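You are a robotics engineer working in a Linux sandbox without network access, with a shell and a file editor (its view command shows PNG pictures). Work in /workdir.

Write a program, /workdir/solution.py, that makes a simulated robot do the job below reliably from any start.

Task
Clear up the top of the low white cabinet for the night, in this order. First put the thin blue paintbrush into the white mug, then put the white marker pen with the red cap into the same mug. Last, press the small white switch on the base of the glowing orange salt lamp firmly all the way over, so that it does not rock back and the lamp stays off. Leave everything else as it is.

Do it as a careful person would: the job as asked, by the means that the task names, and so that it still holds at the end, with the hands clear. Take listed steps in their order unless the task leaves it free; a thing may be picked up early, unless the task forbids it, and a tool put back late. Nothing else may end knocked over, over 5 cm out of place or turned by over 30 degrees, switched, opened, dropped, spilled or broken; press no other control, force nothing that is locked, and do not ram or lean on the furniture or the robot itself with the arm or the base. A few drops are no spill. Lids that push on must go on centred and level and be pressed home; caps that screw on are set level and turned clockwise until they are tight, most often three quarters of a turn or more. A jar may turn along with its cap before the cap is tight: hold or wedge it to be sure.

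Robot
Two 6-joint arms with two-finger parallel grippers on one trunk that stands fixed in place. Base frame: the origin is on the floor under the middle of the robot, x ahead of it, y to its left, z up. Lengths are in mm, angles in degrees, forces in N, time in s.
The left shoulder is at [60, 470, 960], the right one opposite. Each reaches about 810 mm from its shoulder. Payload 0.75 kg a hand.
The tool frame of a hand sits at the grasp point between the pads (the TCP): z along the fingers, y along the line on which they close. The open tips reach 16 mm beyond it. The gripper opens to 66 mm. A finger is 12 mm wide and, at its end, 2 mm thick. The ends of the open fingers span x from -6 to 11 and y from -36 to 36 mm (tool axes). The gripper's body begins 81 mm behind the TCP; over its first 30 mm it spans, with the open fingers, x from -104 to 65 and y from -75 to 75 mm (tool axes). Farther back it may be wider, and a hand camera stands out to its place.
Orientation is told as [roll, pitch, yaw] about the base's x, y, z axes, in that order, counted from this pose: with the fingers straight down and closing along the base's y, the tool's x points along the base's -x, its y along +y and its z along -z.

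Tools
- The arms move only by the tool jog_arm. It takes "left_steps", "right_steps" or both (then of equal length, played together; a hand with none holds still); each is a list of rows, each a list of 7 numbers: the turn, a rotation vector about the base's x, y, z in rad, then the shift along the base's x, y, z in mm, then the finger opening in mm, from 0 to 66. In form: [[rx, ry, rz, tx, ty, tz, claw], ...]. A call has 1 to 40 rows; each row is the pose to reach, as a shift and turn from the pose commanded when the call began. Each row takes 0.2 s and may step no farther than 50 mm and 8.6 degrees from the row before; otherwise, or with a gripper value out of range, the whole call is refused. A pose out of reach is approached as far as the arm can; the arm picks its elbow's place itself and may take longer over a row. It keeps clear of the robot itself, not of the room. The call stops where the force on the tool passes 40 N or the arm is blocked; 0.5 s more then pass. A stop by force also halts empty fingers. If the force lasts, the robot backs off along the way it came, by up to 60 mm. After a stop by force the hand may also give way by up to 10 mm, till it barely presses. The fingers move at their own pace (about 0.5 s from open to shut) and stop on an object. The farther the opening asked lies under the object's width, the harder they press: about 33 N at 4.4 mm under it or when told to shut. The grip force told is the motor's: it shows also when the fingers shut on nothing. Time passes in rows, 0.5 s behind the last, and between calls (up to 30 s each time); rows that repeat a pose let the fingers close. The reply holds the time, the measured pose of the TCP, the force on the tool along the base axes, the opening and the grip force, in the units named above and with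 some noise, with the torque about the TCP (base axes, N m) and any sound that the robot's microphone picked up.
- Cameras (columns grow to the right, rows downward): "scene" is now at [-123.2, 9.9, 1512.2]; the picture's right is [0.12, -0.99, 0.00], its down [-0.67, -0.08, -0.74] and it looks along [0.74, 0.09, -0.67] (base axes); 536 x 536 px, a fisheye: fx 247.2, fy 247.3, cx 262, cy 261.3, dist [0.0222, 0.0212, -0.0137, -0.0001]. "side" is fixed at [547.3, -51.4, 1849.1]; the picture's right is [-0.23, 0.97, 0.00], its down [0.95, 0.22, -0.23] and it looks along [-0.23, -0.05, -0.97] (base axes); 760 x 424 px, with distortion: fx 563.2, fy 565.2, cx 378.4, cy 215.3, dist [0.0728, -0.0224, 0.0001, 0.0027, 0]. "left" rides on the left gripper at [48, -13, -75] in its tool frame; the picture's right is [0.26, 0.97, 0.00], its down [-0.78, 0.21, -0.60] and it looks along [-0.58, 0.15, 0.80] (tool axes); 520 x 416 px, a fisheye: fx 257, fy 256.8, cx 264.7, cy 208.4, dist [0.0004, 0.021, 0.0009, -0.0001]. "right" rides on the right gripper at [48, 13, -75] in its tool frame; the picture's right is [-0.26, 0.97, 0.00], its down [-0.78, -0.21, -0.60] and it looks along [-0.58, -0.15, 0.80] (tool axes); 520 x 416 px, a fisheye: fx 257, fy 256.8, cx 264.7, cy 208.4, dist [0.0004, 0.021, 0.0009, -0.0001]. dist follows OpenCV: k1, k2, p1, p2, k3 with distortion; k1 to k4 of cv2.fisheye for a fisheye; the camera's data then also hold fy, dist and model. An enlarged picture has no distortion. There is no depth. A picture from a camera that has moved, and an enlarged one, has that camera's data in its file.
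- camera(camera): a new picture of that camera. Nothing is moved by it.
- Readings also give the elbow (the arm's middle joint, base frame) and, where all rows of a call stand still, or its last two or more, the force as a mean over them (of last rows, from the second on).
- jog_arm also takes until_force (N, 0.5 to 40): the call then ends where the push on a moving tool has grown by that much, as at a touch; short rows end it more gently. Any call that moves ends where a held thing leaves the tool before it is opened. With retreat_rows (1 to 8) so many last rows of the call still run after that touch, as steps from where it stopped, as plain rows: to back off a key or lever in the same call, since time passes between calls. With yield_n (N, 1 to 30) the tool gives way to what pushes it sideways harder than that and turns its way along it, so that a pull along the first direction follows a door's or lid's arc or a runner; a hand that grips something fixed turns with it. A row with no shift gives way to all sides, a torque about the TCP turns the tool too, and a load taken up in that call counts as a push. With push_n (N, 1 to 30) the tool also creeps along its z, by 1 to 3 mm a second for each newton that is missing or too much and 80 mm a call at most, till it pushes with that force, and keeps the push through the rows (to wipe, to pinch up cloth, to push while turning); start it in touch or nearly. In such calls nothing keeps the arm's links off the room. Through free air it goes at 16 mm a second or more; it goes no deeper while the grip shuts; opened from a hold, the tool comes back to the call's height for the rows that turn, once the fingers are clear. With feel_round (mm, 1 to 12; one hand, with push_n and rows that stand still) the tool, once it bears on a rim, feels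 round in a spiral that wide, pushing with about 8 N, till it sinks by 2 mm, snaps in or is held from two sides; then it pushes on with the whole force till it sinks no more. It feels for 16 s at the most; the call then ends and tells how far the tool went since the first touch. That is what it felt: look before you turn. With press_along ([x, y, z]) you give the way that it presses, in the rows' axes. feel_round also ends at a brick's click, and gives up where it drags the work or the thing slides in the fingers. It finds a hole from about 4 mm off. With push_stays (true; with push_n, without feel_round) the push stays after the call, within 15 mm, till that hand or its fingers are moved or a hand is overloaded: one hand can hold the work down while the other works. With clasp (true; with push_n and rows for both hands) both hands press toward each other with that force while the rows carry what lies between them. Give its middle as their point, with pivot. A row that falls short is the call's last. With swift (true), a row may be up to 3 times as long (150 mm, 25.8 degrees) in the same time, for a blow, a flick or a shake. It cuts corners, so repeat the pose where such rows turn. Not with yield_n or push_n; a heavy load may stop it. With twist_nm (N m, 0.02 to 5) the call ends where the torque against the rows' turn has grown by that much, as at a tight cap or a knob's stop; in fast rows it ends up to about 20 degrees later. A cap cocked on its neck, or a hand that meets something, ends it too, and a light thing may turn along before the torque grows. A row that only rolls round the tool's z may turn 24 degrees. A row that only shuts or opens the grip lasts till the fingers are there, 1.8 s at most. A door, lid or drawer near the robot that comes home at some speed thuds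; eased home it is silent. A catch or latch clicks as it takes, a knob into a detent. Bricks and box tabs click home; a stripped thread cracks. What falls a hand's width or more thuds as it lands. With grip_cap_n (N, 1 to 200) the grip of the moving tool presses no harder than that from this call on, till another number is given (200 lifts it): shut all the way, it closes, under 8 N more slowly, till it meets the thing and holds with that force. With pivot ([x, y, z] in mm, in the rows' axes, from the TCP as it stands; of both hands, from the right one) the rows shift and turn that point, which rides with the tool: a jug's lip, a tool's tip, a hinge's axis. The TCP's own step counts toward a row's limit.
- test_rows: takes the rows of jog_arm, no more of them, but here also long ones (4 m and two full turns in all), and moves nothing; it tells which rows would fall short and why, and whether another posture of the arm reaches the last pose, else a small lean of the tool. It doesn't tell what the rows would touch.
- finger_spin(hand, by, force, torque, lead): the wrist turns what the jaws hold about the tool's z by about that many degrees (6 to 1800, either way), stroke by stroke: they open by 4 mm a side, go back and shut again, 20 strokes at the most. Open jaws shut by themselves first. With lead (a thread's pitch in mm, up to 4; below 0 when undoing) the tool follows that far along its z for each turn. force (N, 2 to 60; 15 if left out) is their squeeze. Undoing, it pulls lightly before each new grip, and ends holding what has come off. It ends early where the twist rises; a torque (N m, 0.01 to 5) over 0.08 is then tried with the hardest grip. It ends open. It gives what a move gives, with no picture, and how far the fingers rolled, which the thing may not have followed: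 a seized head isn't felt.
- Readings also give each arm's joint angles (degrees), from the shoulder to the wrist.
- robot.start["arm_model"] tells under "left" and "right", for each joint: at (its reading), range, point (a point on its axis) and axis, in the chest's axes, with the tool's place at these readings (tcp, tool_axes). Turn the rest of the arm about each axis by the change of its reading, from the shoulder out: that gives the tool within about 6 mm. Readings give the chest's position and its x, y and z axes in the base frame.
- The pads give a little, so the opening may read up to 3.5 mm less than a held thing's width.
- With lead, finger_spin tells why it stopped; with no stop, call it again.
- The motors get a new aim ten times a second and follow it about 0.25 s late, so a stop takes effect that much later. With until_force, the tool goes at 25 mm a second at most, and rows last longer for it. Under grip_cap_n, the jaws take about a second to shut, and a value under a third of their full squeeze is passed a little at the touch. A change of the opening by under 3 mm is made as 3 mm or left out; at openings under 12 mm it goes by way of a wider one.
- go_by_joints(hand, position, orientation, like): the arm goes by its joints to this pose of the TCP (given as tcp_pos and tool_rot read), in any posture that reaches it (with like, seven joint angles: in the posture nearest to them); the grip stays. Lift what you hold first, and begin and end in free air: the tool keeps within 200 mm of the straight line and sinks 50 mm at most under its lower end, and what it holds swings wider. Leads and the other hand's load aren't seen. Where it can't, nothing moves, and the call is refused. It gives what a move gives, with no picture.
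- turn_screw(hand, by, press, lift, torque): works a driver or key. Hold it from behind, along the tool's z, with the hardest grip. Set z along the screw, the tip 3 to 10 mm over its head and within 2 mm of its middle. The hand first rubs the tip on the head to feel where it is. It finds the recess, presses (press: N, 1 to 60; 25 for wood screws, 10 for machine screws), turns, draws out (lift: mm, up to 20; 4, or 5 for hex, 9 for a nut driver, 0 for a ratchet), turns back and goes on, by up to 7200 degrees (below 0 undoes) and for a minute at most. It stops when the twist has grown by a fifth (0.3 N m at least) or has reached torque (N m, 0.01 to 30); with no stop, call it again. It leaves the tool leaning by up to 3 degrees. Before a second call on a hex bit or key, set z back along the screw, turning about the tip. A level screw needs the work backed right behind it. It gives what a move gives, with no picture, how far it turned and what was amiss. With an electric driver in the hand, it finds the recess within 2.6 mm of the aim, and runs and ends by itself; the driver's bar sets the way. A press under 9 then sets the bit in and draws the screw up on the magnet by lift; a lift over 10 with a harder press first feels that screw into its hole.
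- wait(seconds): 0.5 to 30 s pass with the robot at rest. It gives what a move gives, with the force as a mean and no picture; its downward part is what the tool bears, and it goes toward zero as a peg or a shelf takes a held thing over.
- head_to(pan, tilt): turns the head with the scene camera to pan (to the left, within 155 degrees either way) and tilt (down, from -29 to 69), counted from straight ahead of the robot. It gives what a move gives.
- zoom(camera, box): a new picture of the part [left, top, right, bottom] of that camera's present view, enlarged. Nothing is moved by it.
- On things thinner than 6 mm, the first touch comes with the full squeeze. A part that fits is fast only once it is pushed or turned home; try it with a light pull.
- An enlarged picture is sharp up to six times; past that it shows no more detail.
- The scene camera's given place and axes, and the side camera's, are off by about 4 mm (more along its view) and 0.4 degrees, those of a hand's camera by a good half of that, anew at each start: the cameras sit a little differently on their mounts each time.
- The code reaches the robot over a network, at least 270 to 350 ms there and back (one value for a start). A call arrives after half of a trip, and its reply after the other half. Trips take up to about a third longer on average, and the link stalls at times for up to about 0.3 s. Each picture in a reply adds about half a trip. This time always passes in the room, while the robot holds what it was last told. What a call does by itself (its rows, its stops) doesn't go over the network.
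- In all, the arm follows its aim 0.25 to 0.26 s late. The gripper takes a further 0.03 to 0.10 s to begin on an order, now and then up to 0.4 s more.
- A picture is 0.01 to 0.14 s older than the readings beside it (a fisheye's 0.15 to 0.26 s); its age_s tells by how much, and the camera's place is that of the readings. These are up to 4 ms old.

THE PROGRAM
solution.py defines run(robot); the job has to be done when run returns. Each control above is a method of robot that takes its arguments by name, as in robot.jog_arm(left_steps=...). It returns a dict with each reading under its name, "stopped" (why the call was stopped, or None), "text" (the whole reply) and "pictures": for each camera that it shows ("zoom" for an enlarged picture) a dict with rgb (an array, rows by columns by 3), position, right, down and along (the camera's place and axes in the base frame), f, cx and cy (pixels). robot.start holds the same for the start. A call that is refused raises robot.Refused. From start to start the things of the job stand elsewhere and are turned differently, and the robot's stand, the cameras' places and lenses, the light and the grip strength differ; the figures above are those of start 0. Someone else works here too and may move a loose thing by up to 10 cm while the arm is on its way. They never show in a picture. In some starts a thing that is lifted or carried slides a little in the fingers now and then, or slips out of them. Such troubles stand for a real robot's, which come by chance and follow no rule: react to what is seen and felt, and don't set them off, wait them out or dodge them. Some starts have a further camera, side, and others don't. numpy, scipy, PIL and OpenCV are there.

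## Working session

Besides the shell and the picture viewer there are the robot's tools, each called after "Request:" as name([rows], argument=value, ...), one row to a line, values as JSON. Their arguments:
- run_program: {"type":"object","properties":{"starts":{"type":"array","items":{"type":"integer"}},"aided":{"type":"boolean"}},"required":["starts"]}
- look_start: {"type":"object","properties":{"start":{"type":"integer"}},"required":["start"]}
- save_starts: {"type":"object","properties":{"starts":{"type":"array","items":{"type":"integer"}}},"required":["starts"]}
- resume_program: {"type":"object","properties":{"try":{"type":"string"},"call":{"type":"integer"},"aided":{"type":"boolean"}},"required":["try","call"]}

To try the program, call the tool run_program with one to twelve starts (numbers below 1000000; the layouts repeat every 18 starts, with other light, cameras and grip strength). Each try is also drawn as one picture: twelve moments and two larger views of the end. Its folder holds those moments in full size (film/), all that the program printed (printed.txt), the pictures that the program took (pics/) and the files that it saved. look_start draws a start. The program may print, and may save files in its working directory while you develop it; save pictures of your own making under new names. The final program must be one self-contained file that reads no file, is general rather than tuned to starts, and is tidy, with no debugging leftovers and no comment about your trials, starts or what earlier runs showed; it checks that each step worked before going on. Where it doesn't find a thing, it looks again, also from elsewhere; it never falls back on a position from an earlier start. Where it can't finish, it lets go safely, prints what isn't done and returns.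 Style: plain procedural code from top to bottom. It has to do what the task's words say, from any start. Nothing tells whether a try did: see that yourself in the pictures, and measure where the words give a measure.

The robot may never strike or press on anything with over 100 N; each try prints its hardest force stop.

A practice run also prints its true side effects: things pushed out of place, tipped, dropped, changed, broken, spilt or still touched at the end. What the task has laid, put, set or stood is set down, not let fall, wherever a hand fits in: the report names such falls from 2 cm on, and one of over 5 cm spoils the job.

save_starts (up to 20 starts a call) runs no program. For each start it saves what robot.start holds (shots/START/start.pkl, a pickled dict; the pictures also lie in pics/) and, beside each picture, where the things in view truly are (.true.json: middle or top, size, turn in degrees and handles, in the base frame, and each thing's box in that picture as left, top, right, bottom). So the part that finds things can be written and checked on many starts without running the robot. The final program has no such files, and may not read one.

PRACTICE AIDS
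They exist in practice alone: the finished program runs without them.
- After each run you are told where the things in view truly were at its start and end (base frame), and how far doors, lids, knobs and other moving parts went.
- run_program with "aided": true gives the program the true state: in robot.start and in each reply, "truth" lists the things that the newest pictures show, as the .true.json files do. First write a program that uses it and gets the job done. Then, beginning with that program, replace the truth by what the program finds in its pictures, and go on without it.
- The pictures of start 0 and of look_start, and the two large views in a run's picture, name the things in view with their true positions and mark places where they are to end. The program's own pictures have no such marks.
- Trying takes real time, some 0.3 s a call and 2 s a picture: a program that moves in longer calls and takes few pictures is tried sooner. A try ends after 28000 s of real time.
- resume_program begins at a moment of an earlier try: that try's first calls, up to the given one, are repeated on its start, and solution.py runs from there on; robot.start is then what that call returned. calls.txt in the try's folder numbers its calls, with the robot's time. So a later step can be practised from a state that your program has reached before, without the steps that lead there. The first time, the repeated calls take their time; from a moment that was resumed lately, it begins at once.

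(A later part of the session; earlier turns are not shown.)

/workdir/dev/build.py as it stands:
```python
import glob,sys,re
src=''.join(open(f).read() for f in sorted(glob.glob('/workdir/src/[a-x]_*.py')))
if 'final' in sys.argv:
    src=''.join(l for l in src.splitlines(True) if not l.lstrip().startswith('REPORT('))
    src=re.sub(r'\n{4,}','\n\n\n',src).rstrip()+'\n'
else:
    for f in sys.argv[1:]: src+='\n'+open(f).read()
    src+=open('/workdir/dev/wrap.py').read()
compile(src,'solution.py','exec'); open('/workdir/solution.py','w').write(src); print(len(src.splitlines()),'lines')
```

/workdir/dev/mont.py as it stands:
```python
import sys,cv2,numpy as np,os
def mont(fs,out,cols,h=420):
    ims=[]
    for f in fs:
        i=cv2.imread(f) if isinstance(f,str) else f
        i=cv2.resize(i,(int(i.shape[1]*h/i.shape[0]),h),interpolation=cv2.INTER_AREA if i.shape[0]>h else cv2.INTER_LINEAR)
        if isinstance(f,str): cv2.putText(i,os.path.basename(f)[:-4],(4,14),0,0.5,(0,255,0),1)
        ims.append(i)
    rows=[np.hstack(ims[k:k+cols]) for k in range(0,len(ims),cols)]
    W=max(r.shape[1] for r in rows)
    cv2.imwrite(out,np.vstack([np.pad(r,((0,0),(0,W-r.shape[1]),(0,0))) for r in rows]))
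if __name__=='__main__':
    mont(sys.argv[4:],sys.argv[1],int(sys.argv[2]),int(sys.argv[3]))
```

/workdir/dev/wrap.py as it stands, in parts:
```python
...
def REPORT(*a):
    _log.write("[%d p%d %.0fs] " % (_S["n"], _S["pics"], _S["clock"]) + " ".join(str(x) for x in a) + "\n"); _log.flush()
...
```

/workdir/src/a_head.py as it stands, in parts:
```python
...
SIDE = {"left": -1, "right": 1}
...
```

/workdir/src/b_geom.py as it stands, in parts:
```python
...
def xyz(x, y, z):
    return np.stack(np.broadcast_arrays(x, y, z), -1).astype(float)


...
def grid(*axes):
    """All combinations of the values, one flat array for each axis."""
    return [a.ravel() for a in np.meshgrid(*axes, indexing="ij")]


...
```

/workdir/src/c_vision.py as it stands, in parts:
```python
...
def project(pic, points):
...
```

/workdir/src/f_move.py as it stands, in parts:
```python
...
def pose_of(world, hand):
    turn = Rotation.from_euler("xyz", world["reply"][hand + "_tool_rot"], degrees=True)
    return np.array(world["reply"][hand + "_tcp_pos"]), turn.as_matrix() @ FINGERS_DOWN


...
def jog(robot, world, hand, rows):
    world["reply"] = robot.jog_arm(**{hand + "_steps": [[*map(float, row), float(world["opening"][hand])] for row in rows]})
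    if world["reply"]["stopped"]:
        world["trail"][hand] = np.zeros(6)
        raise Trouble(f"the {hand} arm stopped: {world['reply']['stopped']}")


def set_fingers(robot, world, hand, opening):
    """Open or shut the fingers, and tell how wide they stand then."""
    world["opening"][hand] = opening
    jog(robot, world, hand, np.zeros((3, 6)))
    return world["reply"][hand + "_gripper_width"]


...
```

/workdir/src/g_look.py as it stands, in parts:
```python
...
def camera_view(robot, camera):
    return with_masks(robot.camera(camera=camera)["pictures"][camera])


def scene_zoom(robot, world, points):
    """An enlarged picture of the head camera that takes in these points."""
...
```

View /workdir/runs/009_start0/film.png

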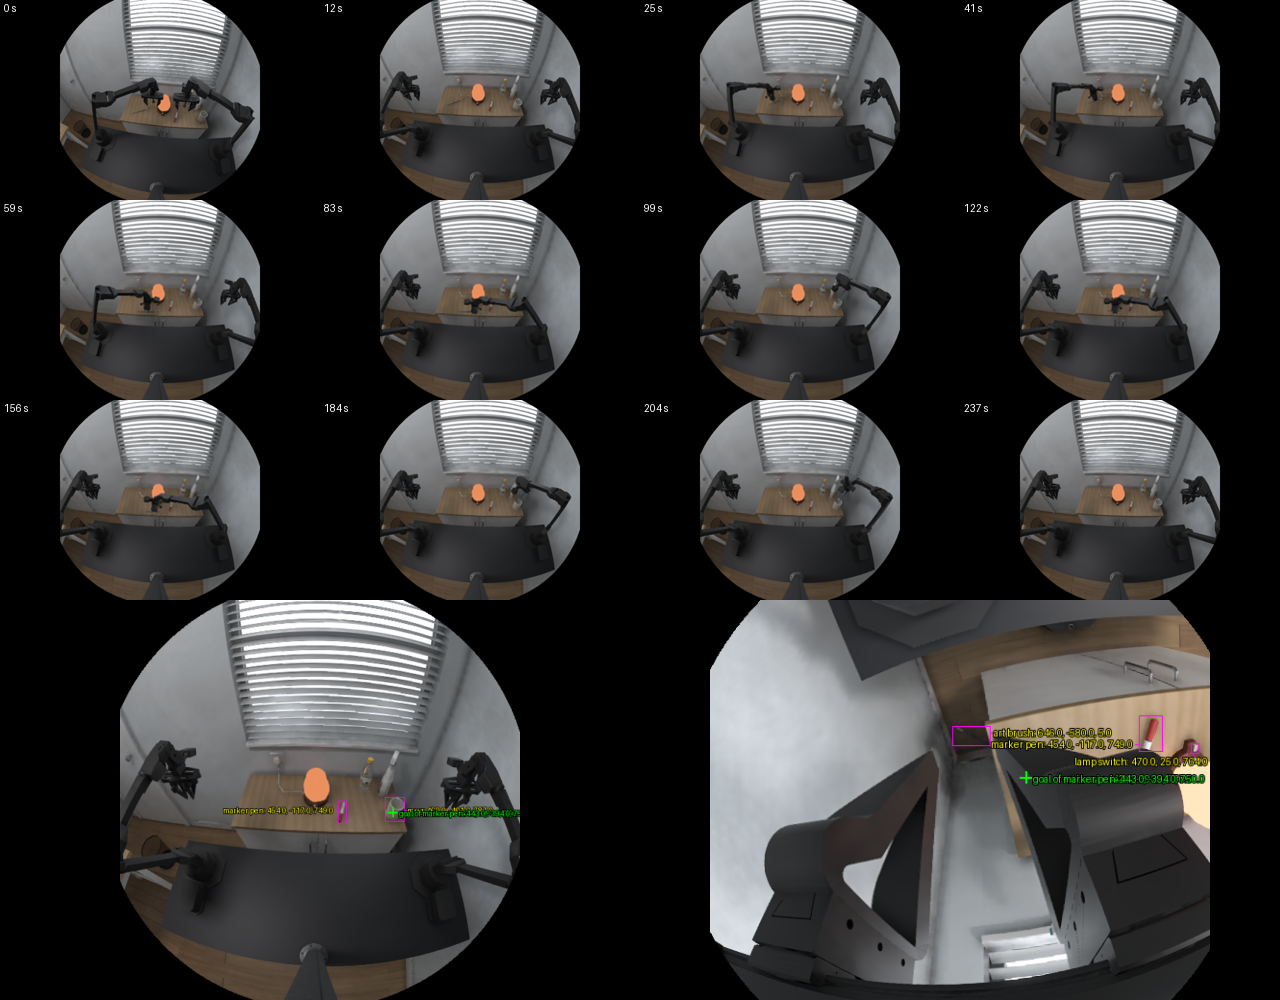

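```bash
cd /workdir; cut -c1-220 runs/009_start0/log.txt | awk 'f||/grip brush/&&n++==2{f=1;print}' | grep -v "mug fit\|move \[" | head -70; grep truth runs/009_start0/log.txt | sed -n 13,20p | cut -c1-100; cd runs/009_start0/pics; ls | grep png | tail -22 | tr '\n' ' '; python3 /workdir/dev/mont.py /workdir/v/a.png 4 440 074_zoom.png 081_zoom.png 088_zoom.png 058_right.png $(ls *zoom.png | tail -12 | head -4)
```

```text
[109 p25 173s] grip brush height 3.3 width 7.6
[110 p25 174s] lifted 7.6
[110 p25 174s] way [-71.63  17.83  -1.25   0.17  -1.19] 0.12
[110 p25 174s] path right 0.15 worst 0.08 [  2.44   1.37  -2.33   2.01  -9.86  -4.25  -5.3  -11.55  15.86  -3.7   -2.12   0.9 ]
[111 p25 183s]   travel [ 9.32  7.83 17.17]
[113 p26 184s]     truth [('art brush', [452.0, -418.0, 970.0], -85.0, None), ('mug', [460.0, -401.0, 787.0], -22.0, None), ('marker pen', [454.0, -117.0, 749.0], 166.0, None), ('lamp switch', [470.0, 25.0, 764.0], None,
[113 p26 184s] mug moved [0.79 1.22 0.  ]
[113 p26 184s] held expected [ 448.9  -421.68  967.14    0.08   -0.29    0.95] seen [ 453.08 -415.46  965.98    0.03   -0.29    0.96] 0.52
[113 p26 184s]   tip error [-6.99 -5.25  1.52]
[115 p27 186s]     truth [('art brush', [451.0, -426.0, 972.0], -78.0, None), ('mug', [460.0, -401.0, 787.0], -22.0, None), ('marker pen', [454.0, -117.0, 749.0], 166.0, None), ('lamp switch', [470.0, 25.0, 764.0], None,
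[115 p27 186s] mug moved [-0.98 -0.65  0.  ]
[115 p27 186s] held expected [ 450.93 -422.24  968.21    0.07   -0.3     0.95] seen [ 448.54 -418.09  964.25    0.01   -0.23    0.97] 0.57
[115 p27 186s]   tip error [-6.41  3.82  5.23]
[117 p28 188s]     truth [('art brush', [453.0, -431.0, 975.0], -70.0, None), ('mug', [460.0, -401.0, 787.0], -22.0, None), ('marker pen', [454.0, -117.0, 749.0], 166.0, None), ('lamp switch', [470.0, 25.0, 764.0], None,
[117 p28 188s] mug moved [0.93 0.92 0.  ]
[117 p28 188s] held expected [ 449.36 -422.52  967.37    0.08   -0.3     0.95] seen [ 447.25 -419.81  963.42   -0.01   -0.22    0.98] 0.68
[117 p28 188s]   tip error [-6.    7.9   6.39]
[119 p29 190s]     truth [('art brush', [458.0, -433.0, 976.0], -63.0, None), ('mug', [460.0, -401.0, 787.0], -22.0, None), ('marker pen', [454.0, -117.0, 749.0], 166.0, None), ('lamp switch', [470.0, 25.0, 764.0], None,
[119 p29 190s] mug moved [-1.07 -1.59  0.  ]
[119 p29 190s] held expected [ 451.   -419.91  967.19    0.08   -0.3     0.95] seen [ 448.76 -417.51  962.36   -0.01   -0.21    0.98] 0.83
[119 p29 190s]   tip error [-9.09  4.95  7.65]
[121 p30 192s]     truth [('art brush', [459.0, -440.0, 978.0], -57.0, None), ('mug', [460.0, -401.0, 787.0], -22.0, None), ('marker pen', [454.0, -117.0, 749.0], 166.0, None), ('lamp switch', [470.0, 25.0, 764.0], None,
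[121 p30 192s] mug moved [-0.05  0.78  0.  ]
[121 p30 192s] held expected [ 448.38 -422.97  965.82    0.08   -0.3     0.95] seen [ 450.61 -424.64  964.16    0.05   -0.24    0.97] 0.87
[121 p30 192s]   tip error [-4.03  8.89  4.8 ]
[123 p31 194s]     truth [('art brush', [460.0, -438.0, 979.0], -56.0, None), ('mug', [460.0, -401.0, 787.0], -22.0, None), ('marker pen', [454.0, -117.0, 749.0], 166.0, None), ('lamp switch', [470.0, 25.0, 764.0], None,
[123 p31 194s] mug moved [1.04 1.25 0.  ]
[123 p31 194s] held expected [ 450.6  -422.17  966.71    0.08   -0.3     0.95] seen [ 451.69 -423.25  965.62    0.04   -0.26    0.97] 0.83
[123 p31 194s]   tip error [-4.54  7.45  3.03]
[125 p32 196s]     truth [('art brush', [460.0, -435.0, 980.0], -55.0, None), ('mug', [460.0, -401.0, 787.0], -22.0, None), ('marker pen', [454.0, -117.0, 749.0], 166.0, None), ('lamp switch', [470.0, 25.0, 764.0], None,
[125 p32 196s] mug moved [-0.99 -2.04  0.  ]
[125 p32 196s] held expected [ 451.1  -419.92  968.22    0.07   -0.3     0.95] seen [ 451.81 -420.55  967.27    0.06   -0.27    0.96] 0.82
[125 p32 196s]   tip error [-4.04  0.72  0.75]
[128 p32 199s]   sink 98.3 6.7 [  3.94 -11.96] [1.6, 0.6, 7.5]
[129 p32 200s]   sink 91.5 6.8 [  2.74 -11.36] [2.2, 0.3, 6.3]
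[130 p32 201s]   sink 84.0 7.5 [ 3.04 -9.26] [2.7, 0.6, 7.5]
[131 p32 202s]   sink 76.8 7.2 [ 1.44 -8.86] [2.5, 1.3, 6.4]
[132 p32 203s]   sink 70.3 6.5 [ 1.74 -7.96] [3.1, 0.6, 6.9]
[133 p32 204s]   sink 63.8 6.5 [ 1.34 -7.46] [2.5, 0.0, 6.1]
[134 p32 205s]   sink 56.4 7.4 [ 0.84 -6.76] [1.6, 0.6, 6.8]
[135 p32 206s]   sink 49.0 7.4 [ 0.24 -5.26] [1.7, 0.9, 6.9]
[136 p32 207s]   sink 41.7 7.3 [ 0.04 -4.46] [2.3, -1.0, 7.2]
[137 p32 208s]   sink 33.9 7.8 [ 0.14 -3.96] [2.6, 0.8, 6.7]
[138 p32 209s]   sink 26.9 7.0 [-0.56 -3.06] [2.3, 0.0, 7.4]
[139 p32 210s]   sink 20.2 6.7 [-1.36 -2.66] [2.0, -0.2, 6.5]
[140 p32 211s]   sink 13.5 6.7 [-1.56 -2.26] [3.2, 1.2, 7.1]
[141 p32 212s]   sink 10.6 2.9 [-1.36 -1.66] [2.7, 0.2, 6.6]
[142 p32 214s]   sink 6.6 4.0 [-2.06 -1.66] [1.8, 0.2, 6.8]
[143 p32 214s]   sink 4.2 2.4 [-2.36 -1.56] [2.0, -0.1, 7.0]
[144 p32 216s]   sink 1.4 2.8 [-2.46 -1.06] [2.2, 0.2, 7.9]
[145 p32 216s]   sink -1.1 2.5 [-2.36 -0.86] [2.4, 0.4, 7.8]
[146 p32 218s]   sink -3.9 2.8 [-2.76 -0.46] [2.2, 0.0, 7.4]
[147 p32 218s]   sink -7.2 3.3 [-2.86 -0.36] [3.0, 0.6, 6.7]
[148 p32 220s]   sink -10.4 3.2 [-2.56 -0.36] [2.0, 1.6, 6.4]
[148 p32 220s] in mug -10.4
[149 p32 222s] TEXT jog_arm ['heard: thud']
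[150 p32 224s] path right 0.05 worst 0.76 [ 2.18 -3.11 -0.05 -0.49 -3.09  0.01  3.4  -3.23 -0.82 -0.11  4.92 -0.93]
[151 p32 232s]   travel [ 1.6 -1.4  8. ]
[152 p33 232s]     truth [('art brush', [646.0, -580.0, 5.0], -136.0, None), ('mug', [460.0, -401.0, 787.0], -22.0, None), ('marker pen', [454.0, -117.0, 749.0], 166.0, None), ('lamp switch', [470.0, 25.0, 764.0], None, 
[153 p34 232s]     truth [('art brush', [646.0, -580.0, 5.0], -136.0, None), ('mug', [460.0, -401.0, 787.0], -22.0, None), ('marker pen', [454.0, -117.0, 749.0], 166.0, None), ('lamp switch', [470.0, 25.0, 764.0], None, 
[154 p35 232s]     truth [('art brush', [646.0, -580.0, 5.0], -136.0, None), ('mug', [460.0, -401.0, 787.0], -22.0, None), ('marker pen', [454.0, -117.0, 749.0], 166.0, None), ('lamp switch', [470.0, 25.0, 764.0], None, 
[154 p35 232s] survey brush lying None 0.0 standing [ 405.2  -388.79  837.64   -0.56   -0.19    0.81] -0.06
[154 p35 232s] survey marker lying [ 459.09 -118.54  749.     -0.96    0.26    0.  ] 0.68 standing [ 442.16 -386.74  807.44    0.38   -0.22   -0.9 ] 0.05
[154 p35 232s] PRINT the brush is not to be seen
[155 p36 232s]     truth [('art brush', [646.0, -580.0, 5.0], -136.0, None), ('mug', [460.0, -401.0, 787.0], -22.0, None), ('marker pen', [454.0, -117.0, 749.0], 166.0, None), ('lamp switch', [470.0, 25.0, 764.0], None, 
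[156 p37 232s]     truth [('art brush', [646.0, -580.0, 5.0], -136.0, None), ('mug', [460.0, -401.0, 787.0], -22.0, None), ('marker pen', [454.0, -117.0, 749.0], 166.0, None), ('lamp switch', [470.0, 25.0, 764.0], None, 
[157 p38 232s]     truth [('art brush', [646.0, -580.0, 5.0], -136.0, None), ('mug', [460.0, -401.0, 787.0], -22.0, None), ('marker pen', [454.0, -117.0, 749.0], 166.0, None), ('lamp switch', [470.0, 25.0, 764.0], None, 
[157 p38 232s] survey brush lying None 0.0 standing [ 405.24 -388.79  837.71   -0.56   -0.2     0.81] -0.06
[157 p38 232s] survey marker lying [ 458.08 -117.69  749.     -0.97    0.26    0.  ] 0.69 standing [ 459.09 -396.45  808.32   -0.18    0.38   -0.91] 0.05
[157 p38 232s] PRINT the brush is not to be seen
[60 p13 100s]     truth [('art brush', [451.0, -421.0, 976.0], -81.0, None), ('mug', [460.0, -401.0,
[62 p14 102s]     truth [('art brush', [450.0, -428.0, 973.0], -72.0, None), ('mug', [460.0, -401.0,
[64 p15 103s]     truth [('art brush', [452.0, -424.0, 979.0], -69.0, None), ('mug', [460.0, -401.0,
[66 p16 105s]     truth [('art brush', [454.0, -430.0, 982.0], -63.0, None), ('mug', [460.0, -401.0,
[68 p17 108s]     truth [('art brush', [457.0, -439.0, 986.0], -55.0, None), ('mug', [460.0, -401.0,
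[70 p18 110s]     truth [('art brush', [459.0, -436.0, 985.0], -54.0, None), ('mug', [460.0, -401.0,
[72 p19 112s]     truth [('art brush', [458.0, -436.0, 985.0], -53.0, None), ('mug', [460.0, -401.0,
[74 p20 113s]     truth [('art brush', [456.0, -437.0, 985.0], -50.0, None), ('mug', [460.0, -401.0,
090_zoom.png 107_zoom.png 108_zoom.png 109_zoom.png 113_right.png 115_right.png 136_zoom.png 138_zoom.png 140_zoom.png 142_zoom.png 144_zoom.png 147_zoom.png 149_zoom.png 179_zoom.png 180_zoom.png 181_zoom.png 182_zoom.png 183_zoom.png 184_zoom.png 185_zoom.png 186_zoom.png 187_zoom.png 
```

View /workdir/v/a.png

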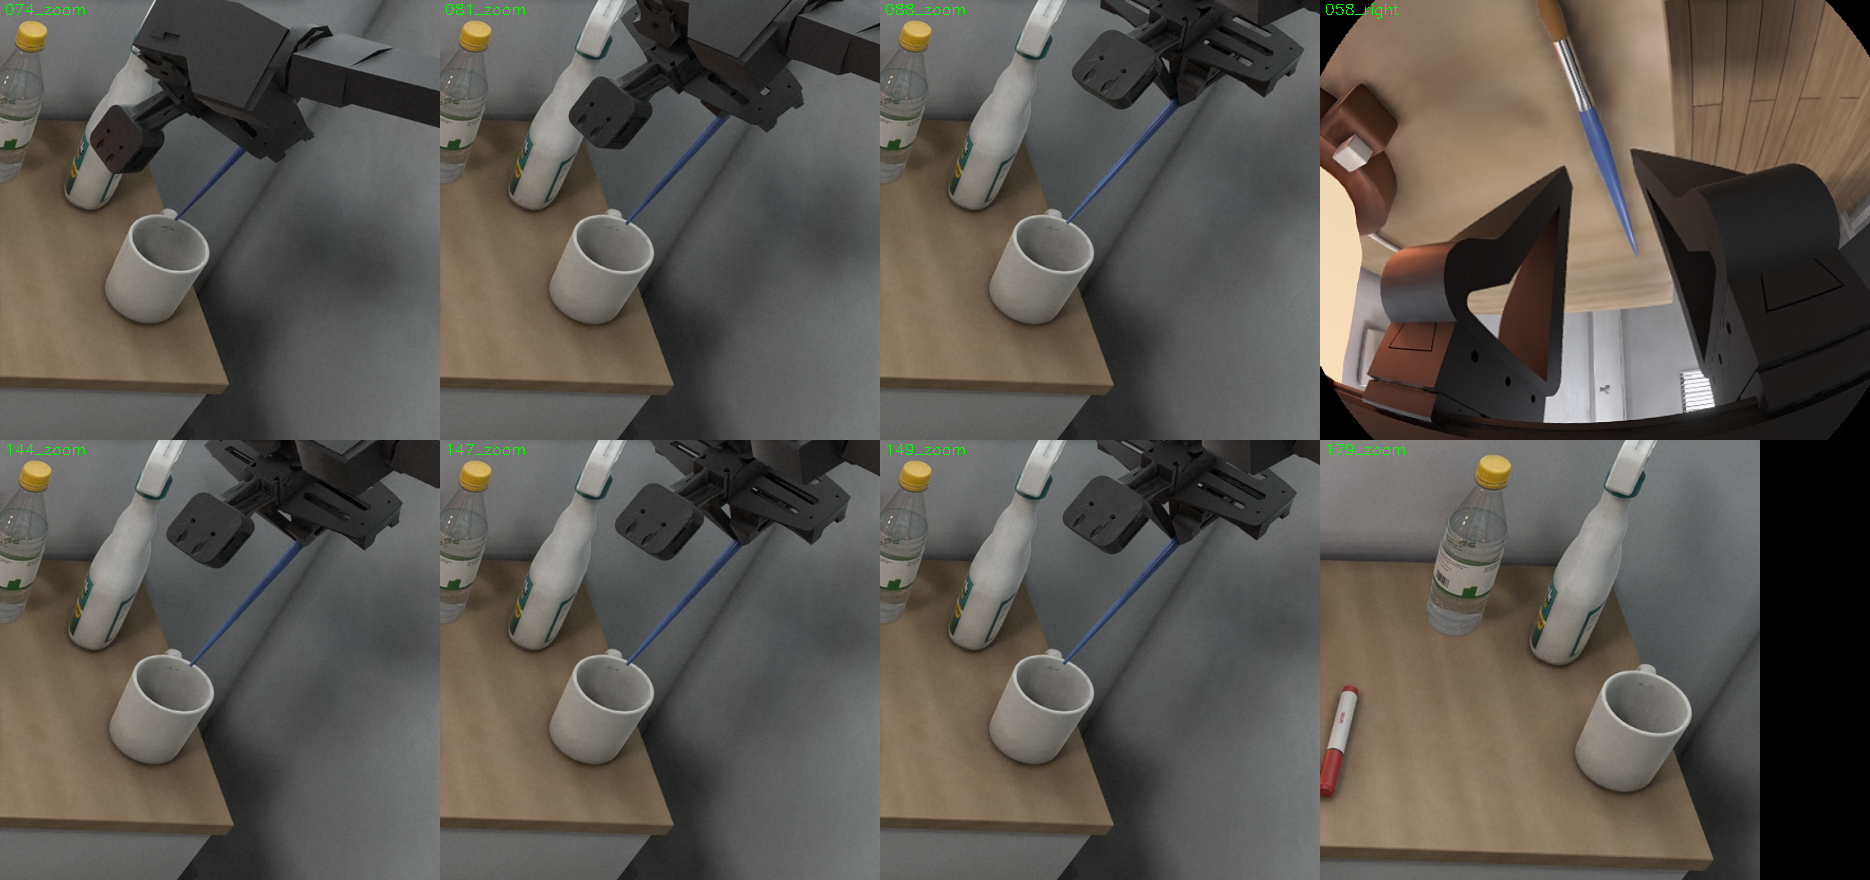

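```bash
cd /workdir; sed -n 146,152p runs/009_start0/calls.txt; cat > dev/x1.py <<'E'
def run(robot):
    world = {"reply": robot.start, "shift": np.zeros(3), "held": None, "trail": {hand: np.zeros(6) for hand in SIDE}, "opening": {"left": 26, "right": 0}}
    world["wide"] = camera_view(robot, "scene")
    def shots():
        scene_zoom(robot, world, np.array([442, -394, 835]) + xyz(*grid([-100, 100], [-110, 110], [-60, 90])))
    shots(); robot.camera(camera="right")
    s = robot.camera(camera="side")["pictures"]["side"]
    u, v = project(s, np.array([442, -394, 835.]))
    robot.zoom(camera="side", box=[int(max(u - 80, 0)), int(v - 45), int(max(u - 80, 0)) + 160, int(v + 45)])
    REPORT(pose_of(world, "right"))
    world["opening"]["right"] = 13
    jog(robot, world, "right", np.zeros((1, 6))); shots(); shots()
    set_fingers(robot, world, "right", 26); shots()
E
python3 dev/build.py dev/x1.py
```

```text
146 217.5 s jog_arm
147 218.5 s jog_arm
148 219.5 s jog_arm
149 222.0 s jog_arm
150 224.2 s jog_arm
151 231.6 s jog_arm
152 231.9 s zoom
1041 lines
```

Request:
resume_program(try="009_start0", call=148, aided=true)

```text
start 0: the program ran to its end; ended at 227 s after 10 calls; force stops 0; side effects: brush on the floor; brush was dropped, not set down; picture: runs/010_start0/film.png
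truly, at the start (base frame, mm): art brush middle [488.0, 260.0, 745.0], turned -61.0 degrees; mug middle [460.0, -401.0, 787.0], turned -22.0 degrees; marker pen middle [454.0, -117.0, 749.0], turned 166.0 degrees; lamp switch middle [470.0, 25.0, 764.0], slid to 5.0 (shut -5.0, open 5.0); salt lamp middle [539.0, 20.0, 840.0], turned 90.0 degrees; salt lamp cord middle [643.0, 209.0, 755.0]; lid middle [640.0, -260.0, 950.0], turned 90.0 degrees; salt lamp plug middle [738.0, 260.0, 860.0], turned -90.0 degrees
truly, at the end (base frame, mm): art brush middle [622.0, -647.0, 5.0], turned 174.0 degrees; mug middle [460.0, -401.0, 787.0], turned -22.0 degrees; marker pen middle [454.0, -117.0, 749.0], turned 166.0 degrees; lamp switch middle [470.0, 25.0, 764.0], slid to 5.0 (shut -5.0, open 5.0); spray bottle middle [620.0, -380.0, 875.0], turned 150.0 degrees; spray bottle trigger middle [652.0, -398.0, 965.0], turned to -0.0 degrees (shut 0.0, open 20.0); lid middle [640.0, -260.0, 950.0], turned 90.0 degrees; water bottle middle [640.0, -260.0, 846.0], turned 90.0 degrees
truly, parts that move: lamp switch slides from -5 (shut) to 5 (open) mm: 5 at the start, 5 to 5 on the way, 5 at the end; left cabinet door turns from 0 (shut) to 105 (open) degrees: 0 at the start, 0 to 0 on the way, 0 at the end; spray bottle trigger turns from 0 (shut) to 20 (open) degrees: -0 at the start, -0 to -0 on the way, -0 at the end
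calls 10 pics 8 sim 226 s real 11 s
```

```bash
cd /workdir; cut -c1-150 runs/010_start0/log.txt; cd runs/010_start0/pics; python3 /workdir/dev/mont.py /workdir/v/a.png 3 440 $(ls *.png | grep -v "000\|scene\|side" | tail -6)
```

```text
[1 p1 0s]     truth [('art brush', [448.0, -416.0, 866.0], -55.0, None), ('mug', [460.0, -401.0, 787.0], -22.0, None), ('marker pen', [454.0, -117.0, 
[2 p2 0s]     truth [('art brush', [448.0, -416.0, 866.0], -55.0, None), ('mug', [460.0, -401.0, 787.0], -22.0, None), ('marker pen', [454.0, -117.0, 
[3 p3 0s]     truth [('art brush', [448.0, -416.0, 866.0], -55.0, None), ('mug', [460.0, -401.0, 787.0], -22.0, None), ('marker pen', [454.0, -117.0, 
[4 p4 0s]     truth [('art brush', [448.0, -416.0, 865.0], -55.0, None), ('mug', [460.0, -401.0, 787.0], -22.0, None), ('marker pen', [454.0, -117.0, 
[5 p5 0s]     truth [('art brush', [448.0, -416.0, 865.0], -55.0, None), ('mug', [460.0, -401.0, 787.0], -22.0, None), ('marker pen', [454.0, -117.0, 
[5 p5 0s] (array([ 462.4, -439.9,  893. ]), array([[ 0.54, -0.83,  0.14],
       [-0.75, -0.55, -0.36],
       [ 0.37,  0.09, -0.92]]))
[6 p5 224s] TEXT jog_arm ['heard: thud']
[7 p6 224s]     truth [('art brush', [621.0, -647.0, 7.0], 174.0, None), ('mug', [460.0, -401.0, 787.0], -22.0, None), ('marker pen', [454.0, -117.0, 
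[8 p7 224s]     truth [('art brush', [622.0, -647.0, 5.0], 174.0, None), ('mug', [460.0, -401.0, 787.0], -22.0, None), ('marker pen', [454.0, -117.0, 
[10 p8 226s]     truth [('art brush', [622.0, -647.0, 5.0], 174.0, None), ('mug', [460.0, -401.0, 787.0], -22.0, None), ('marker pen', [454.0, -117.0,
```

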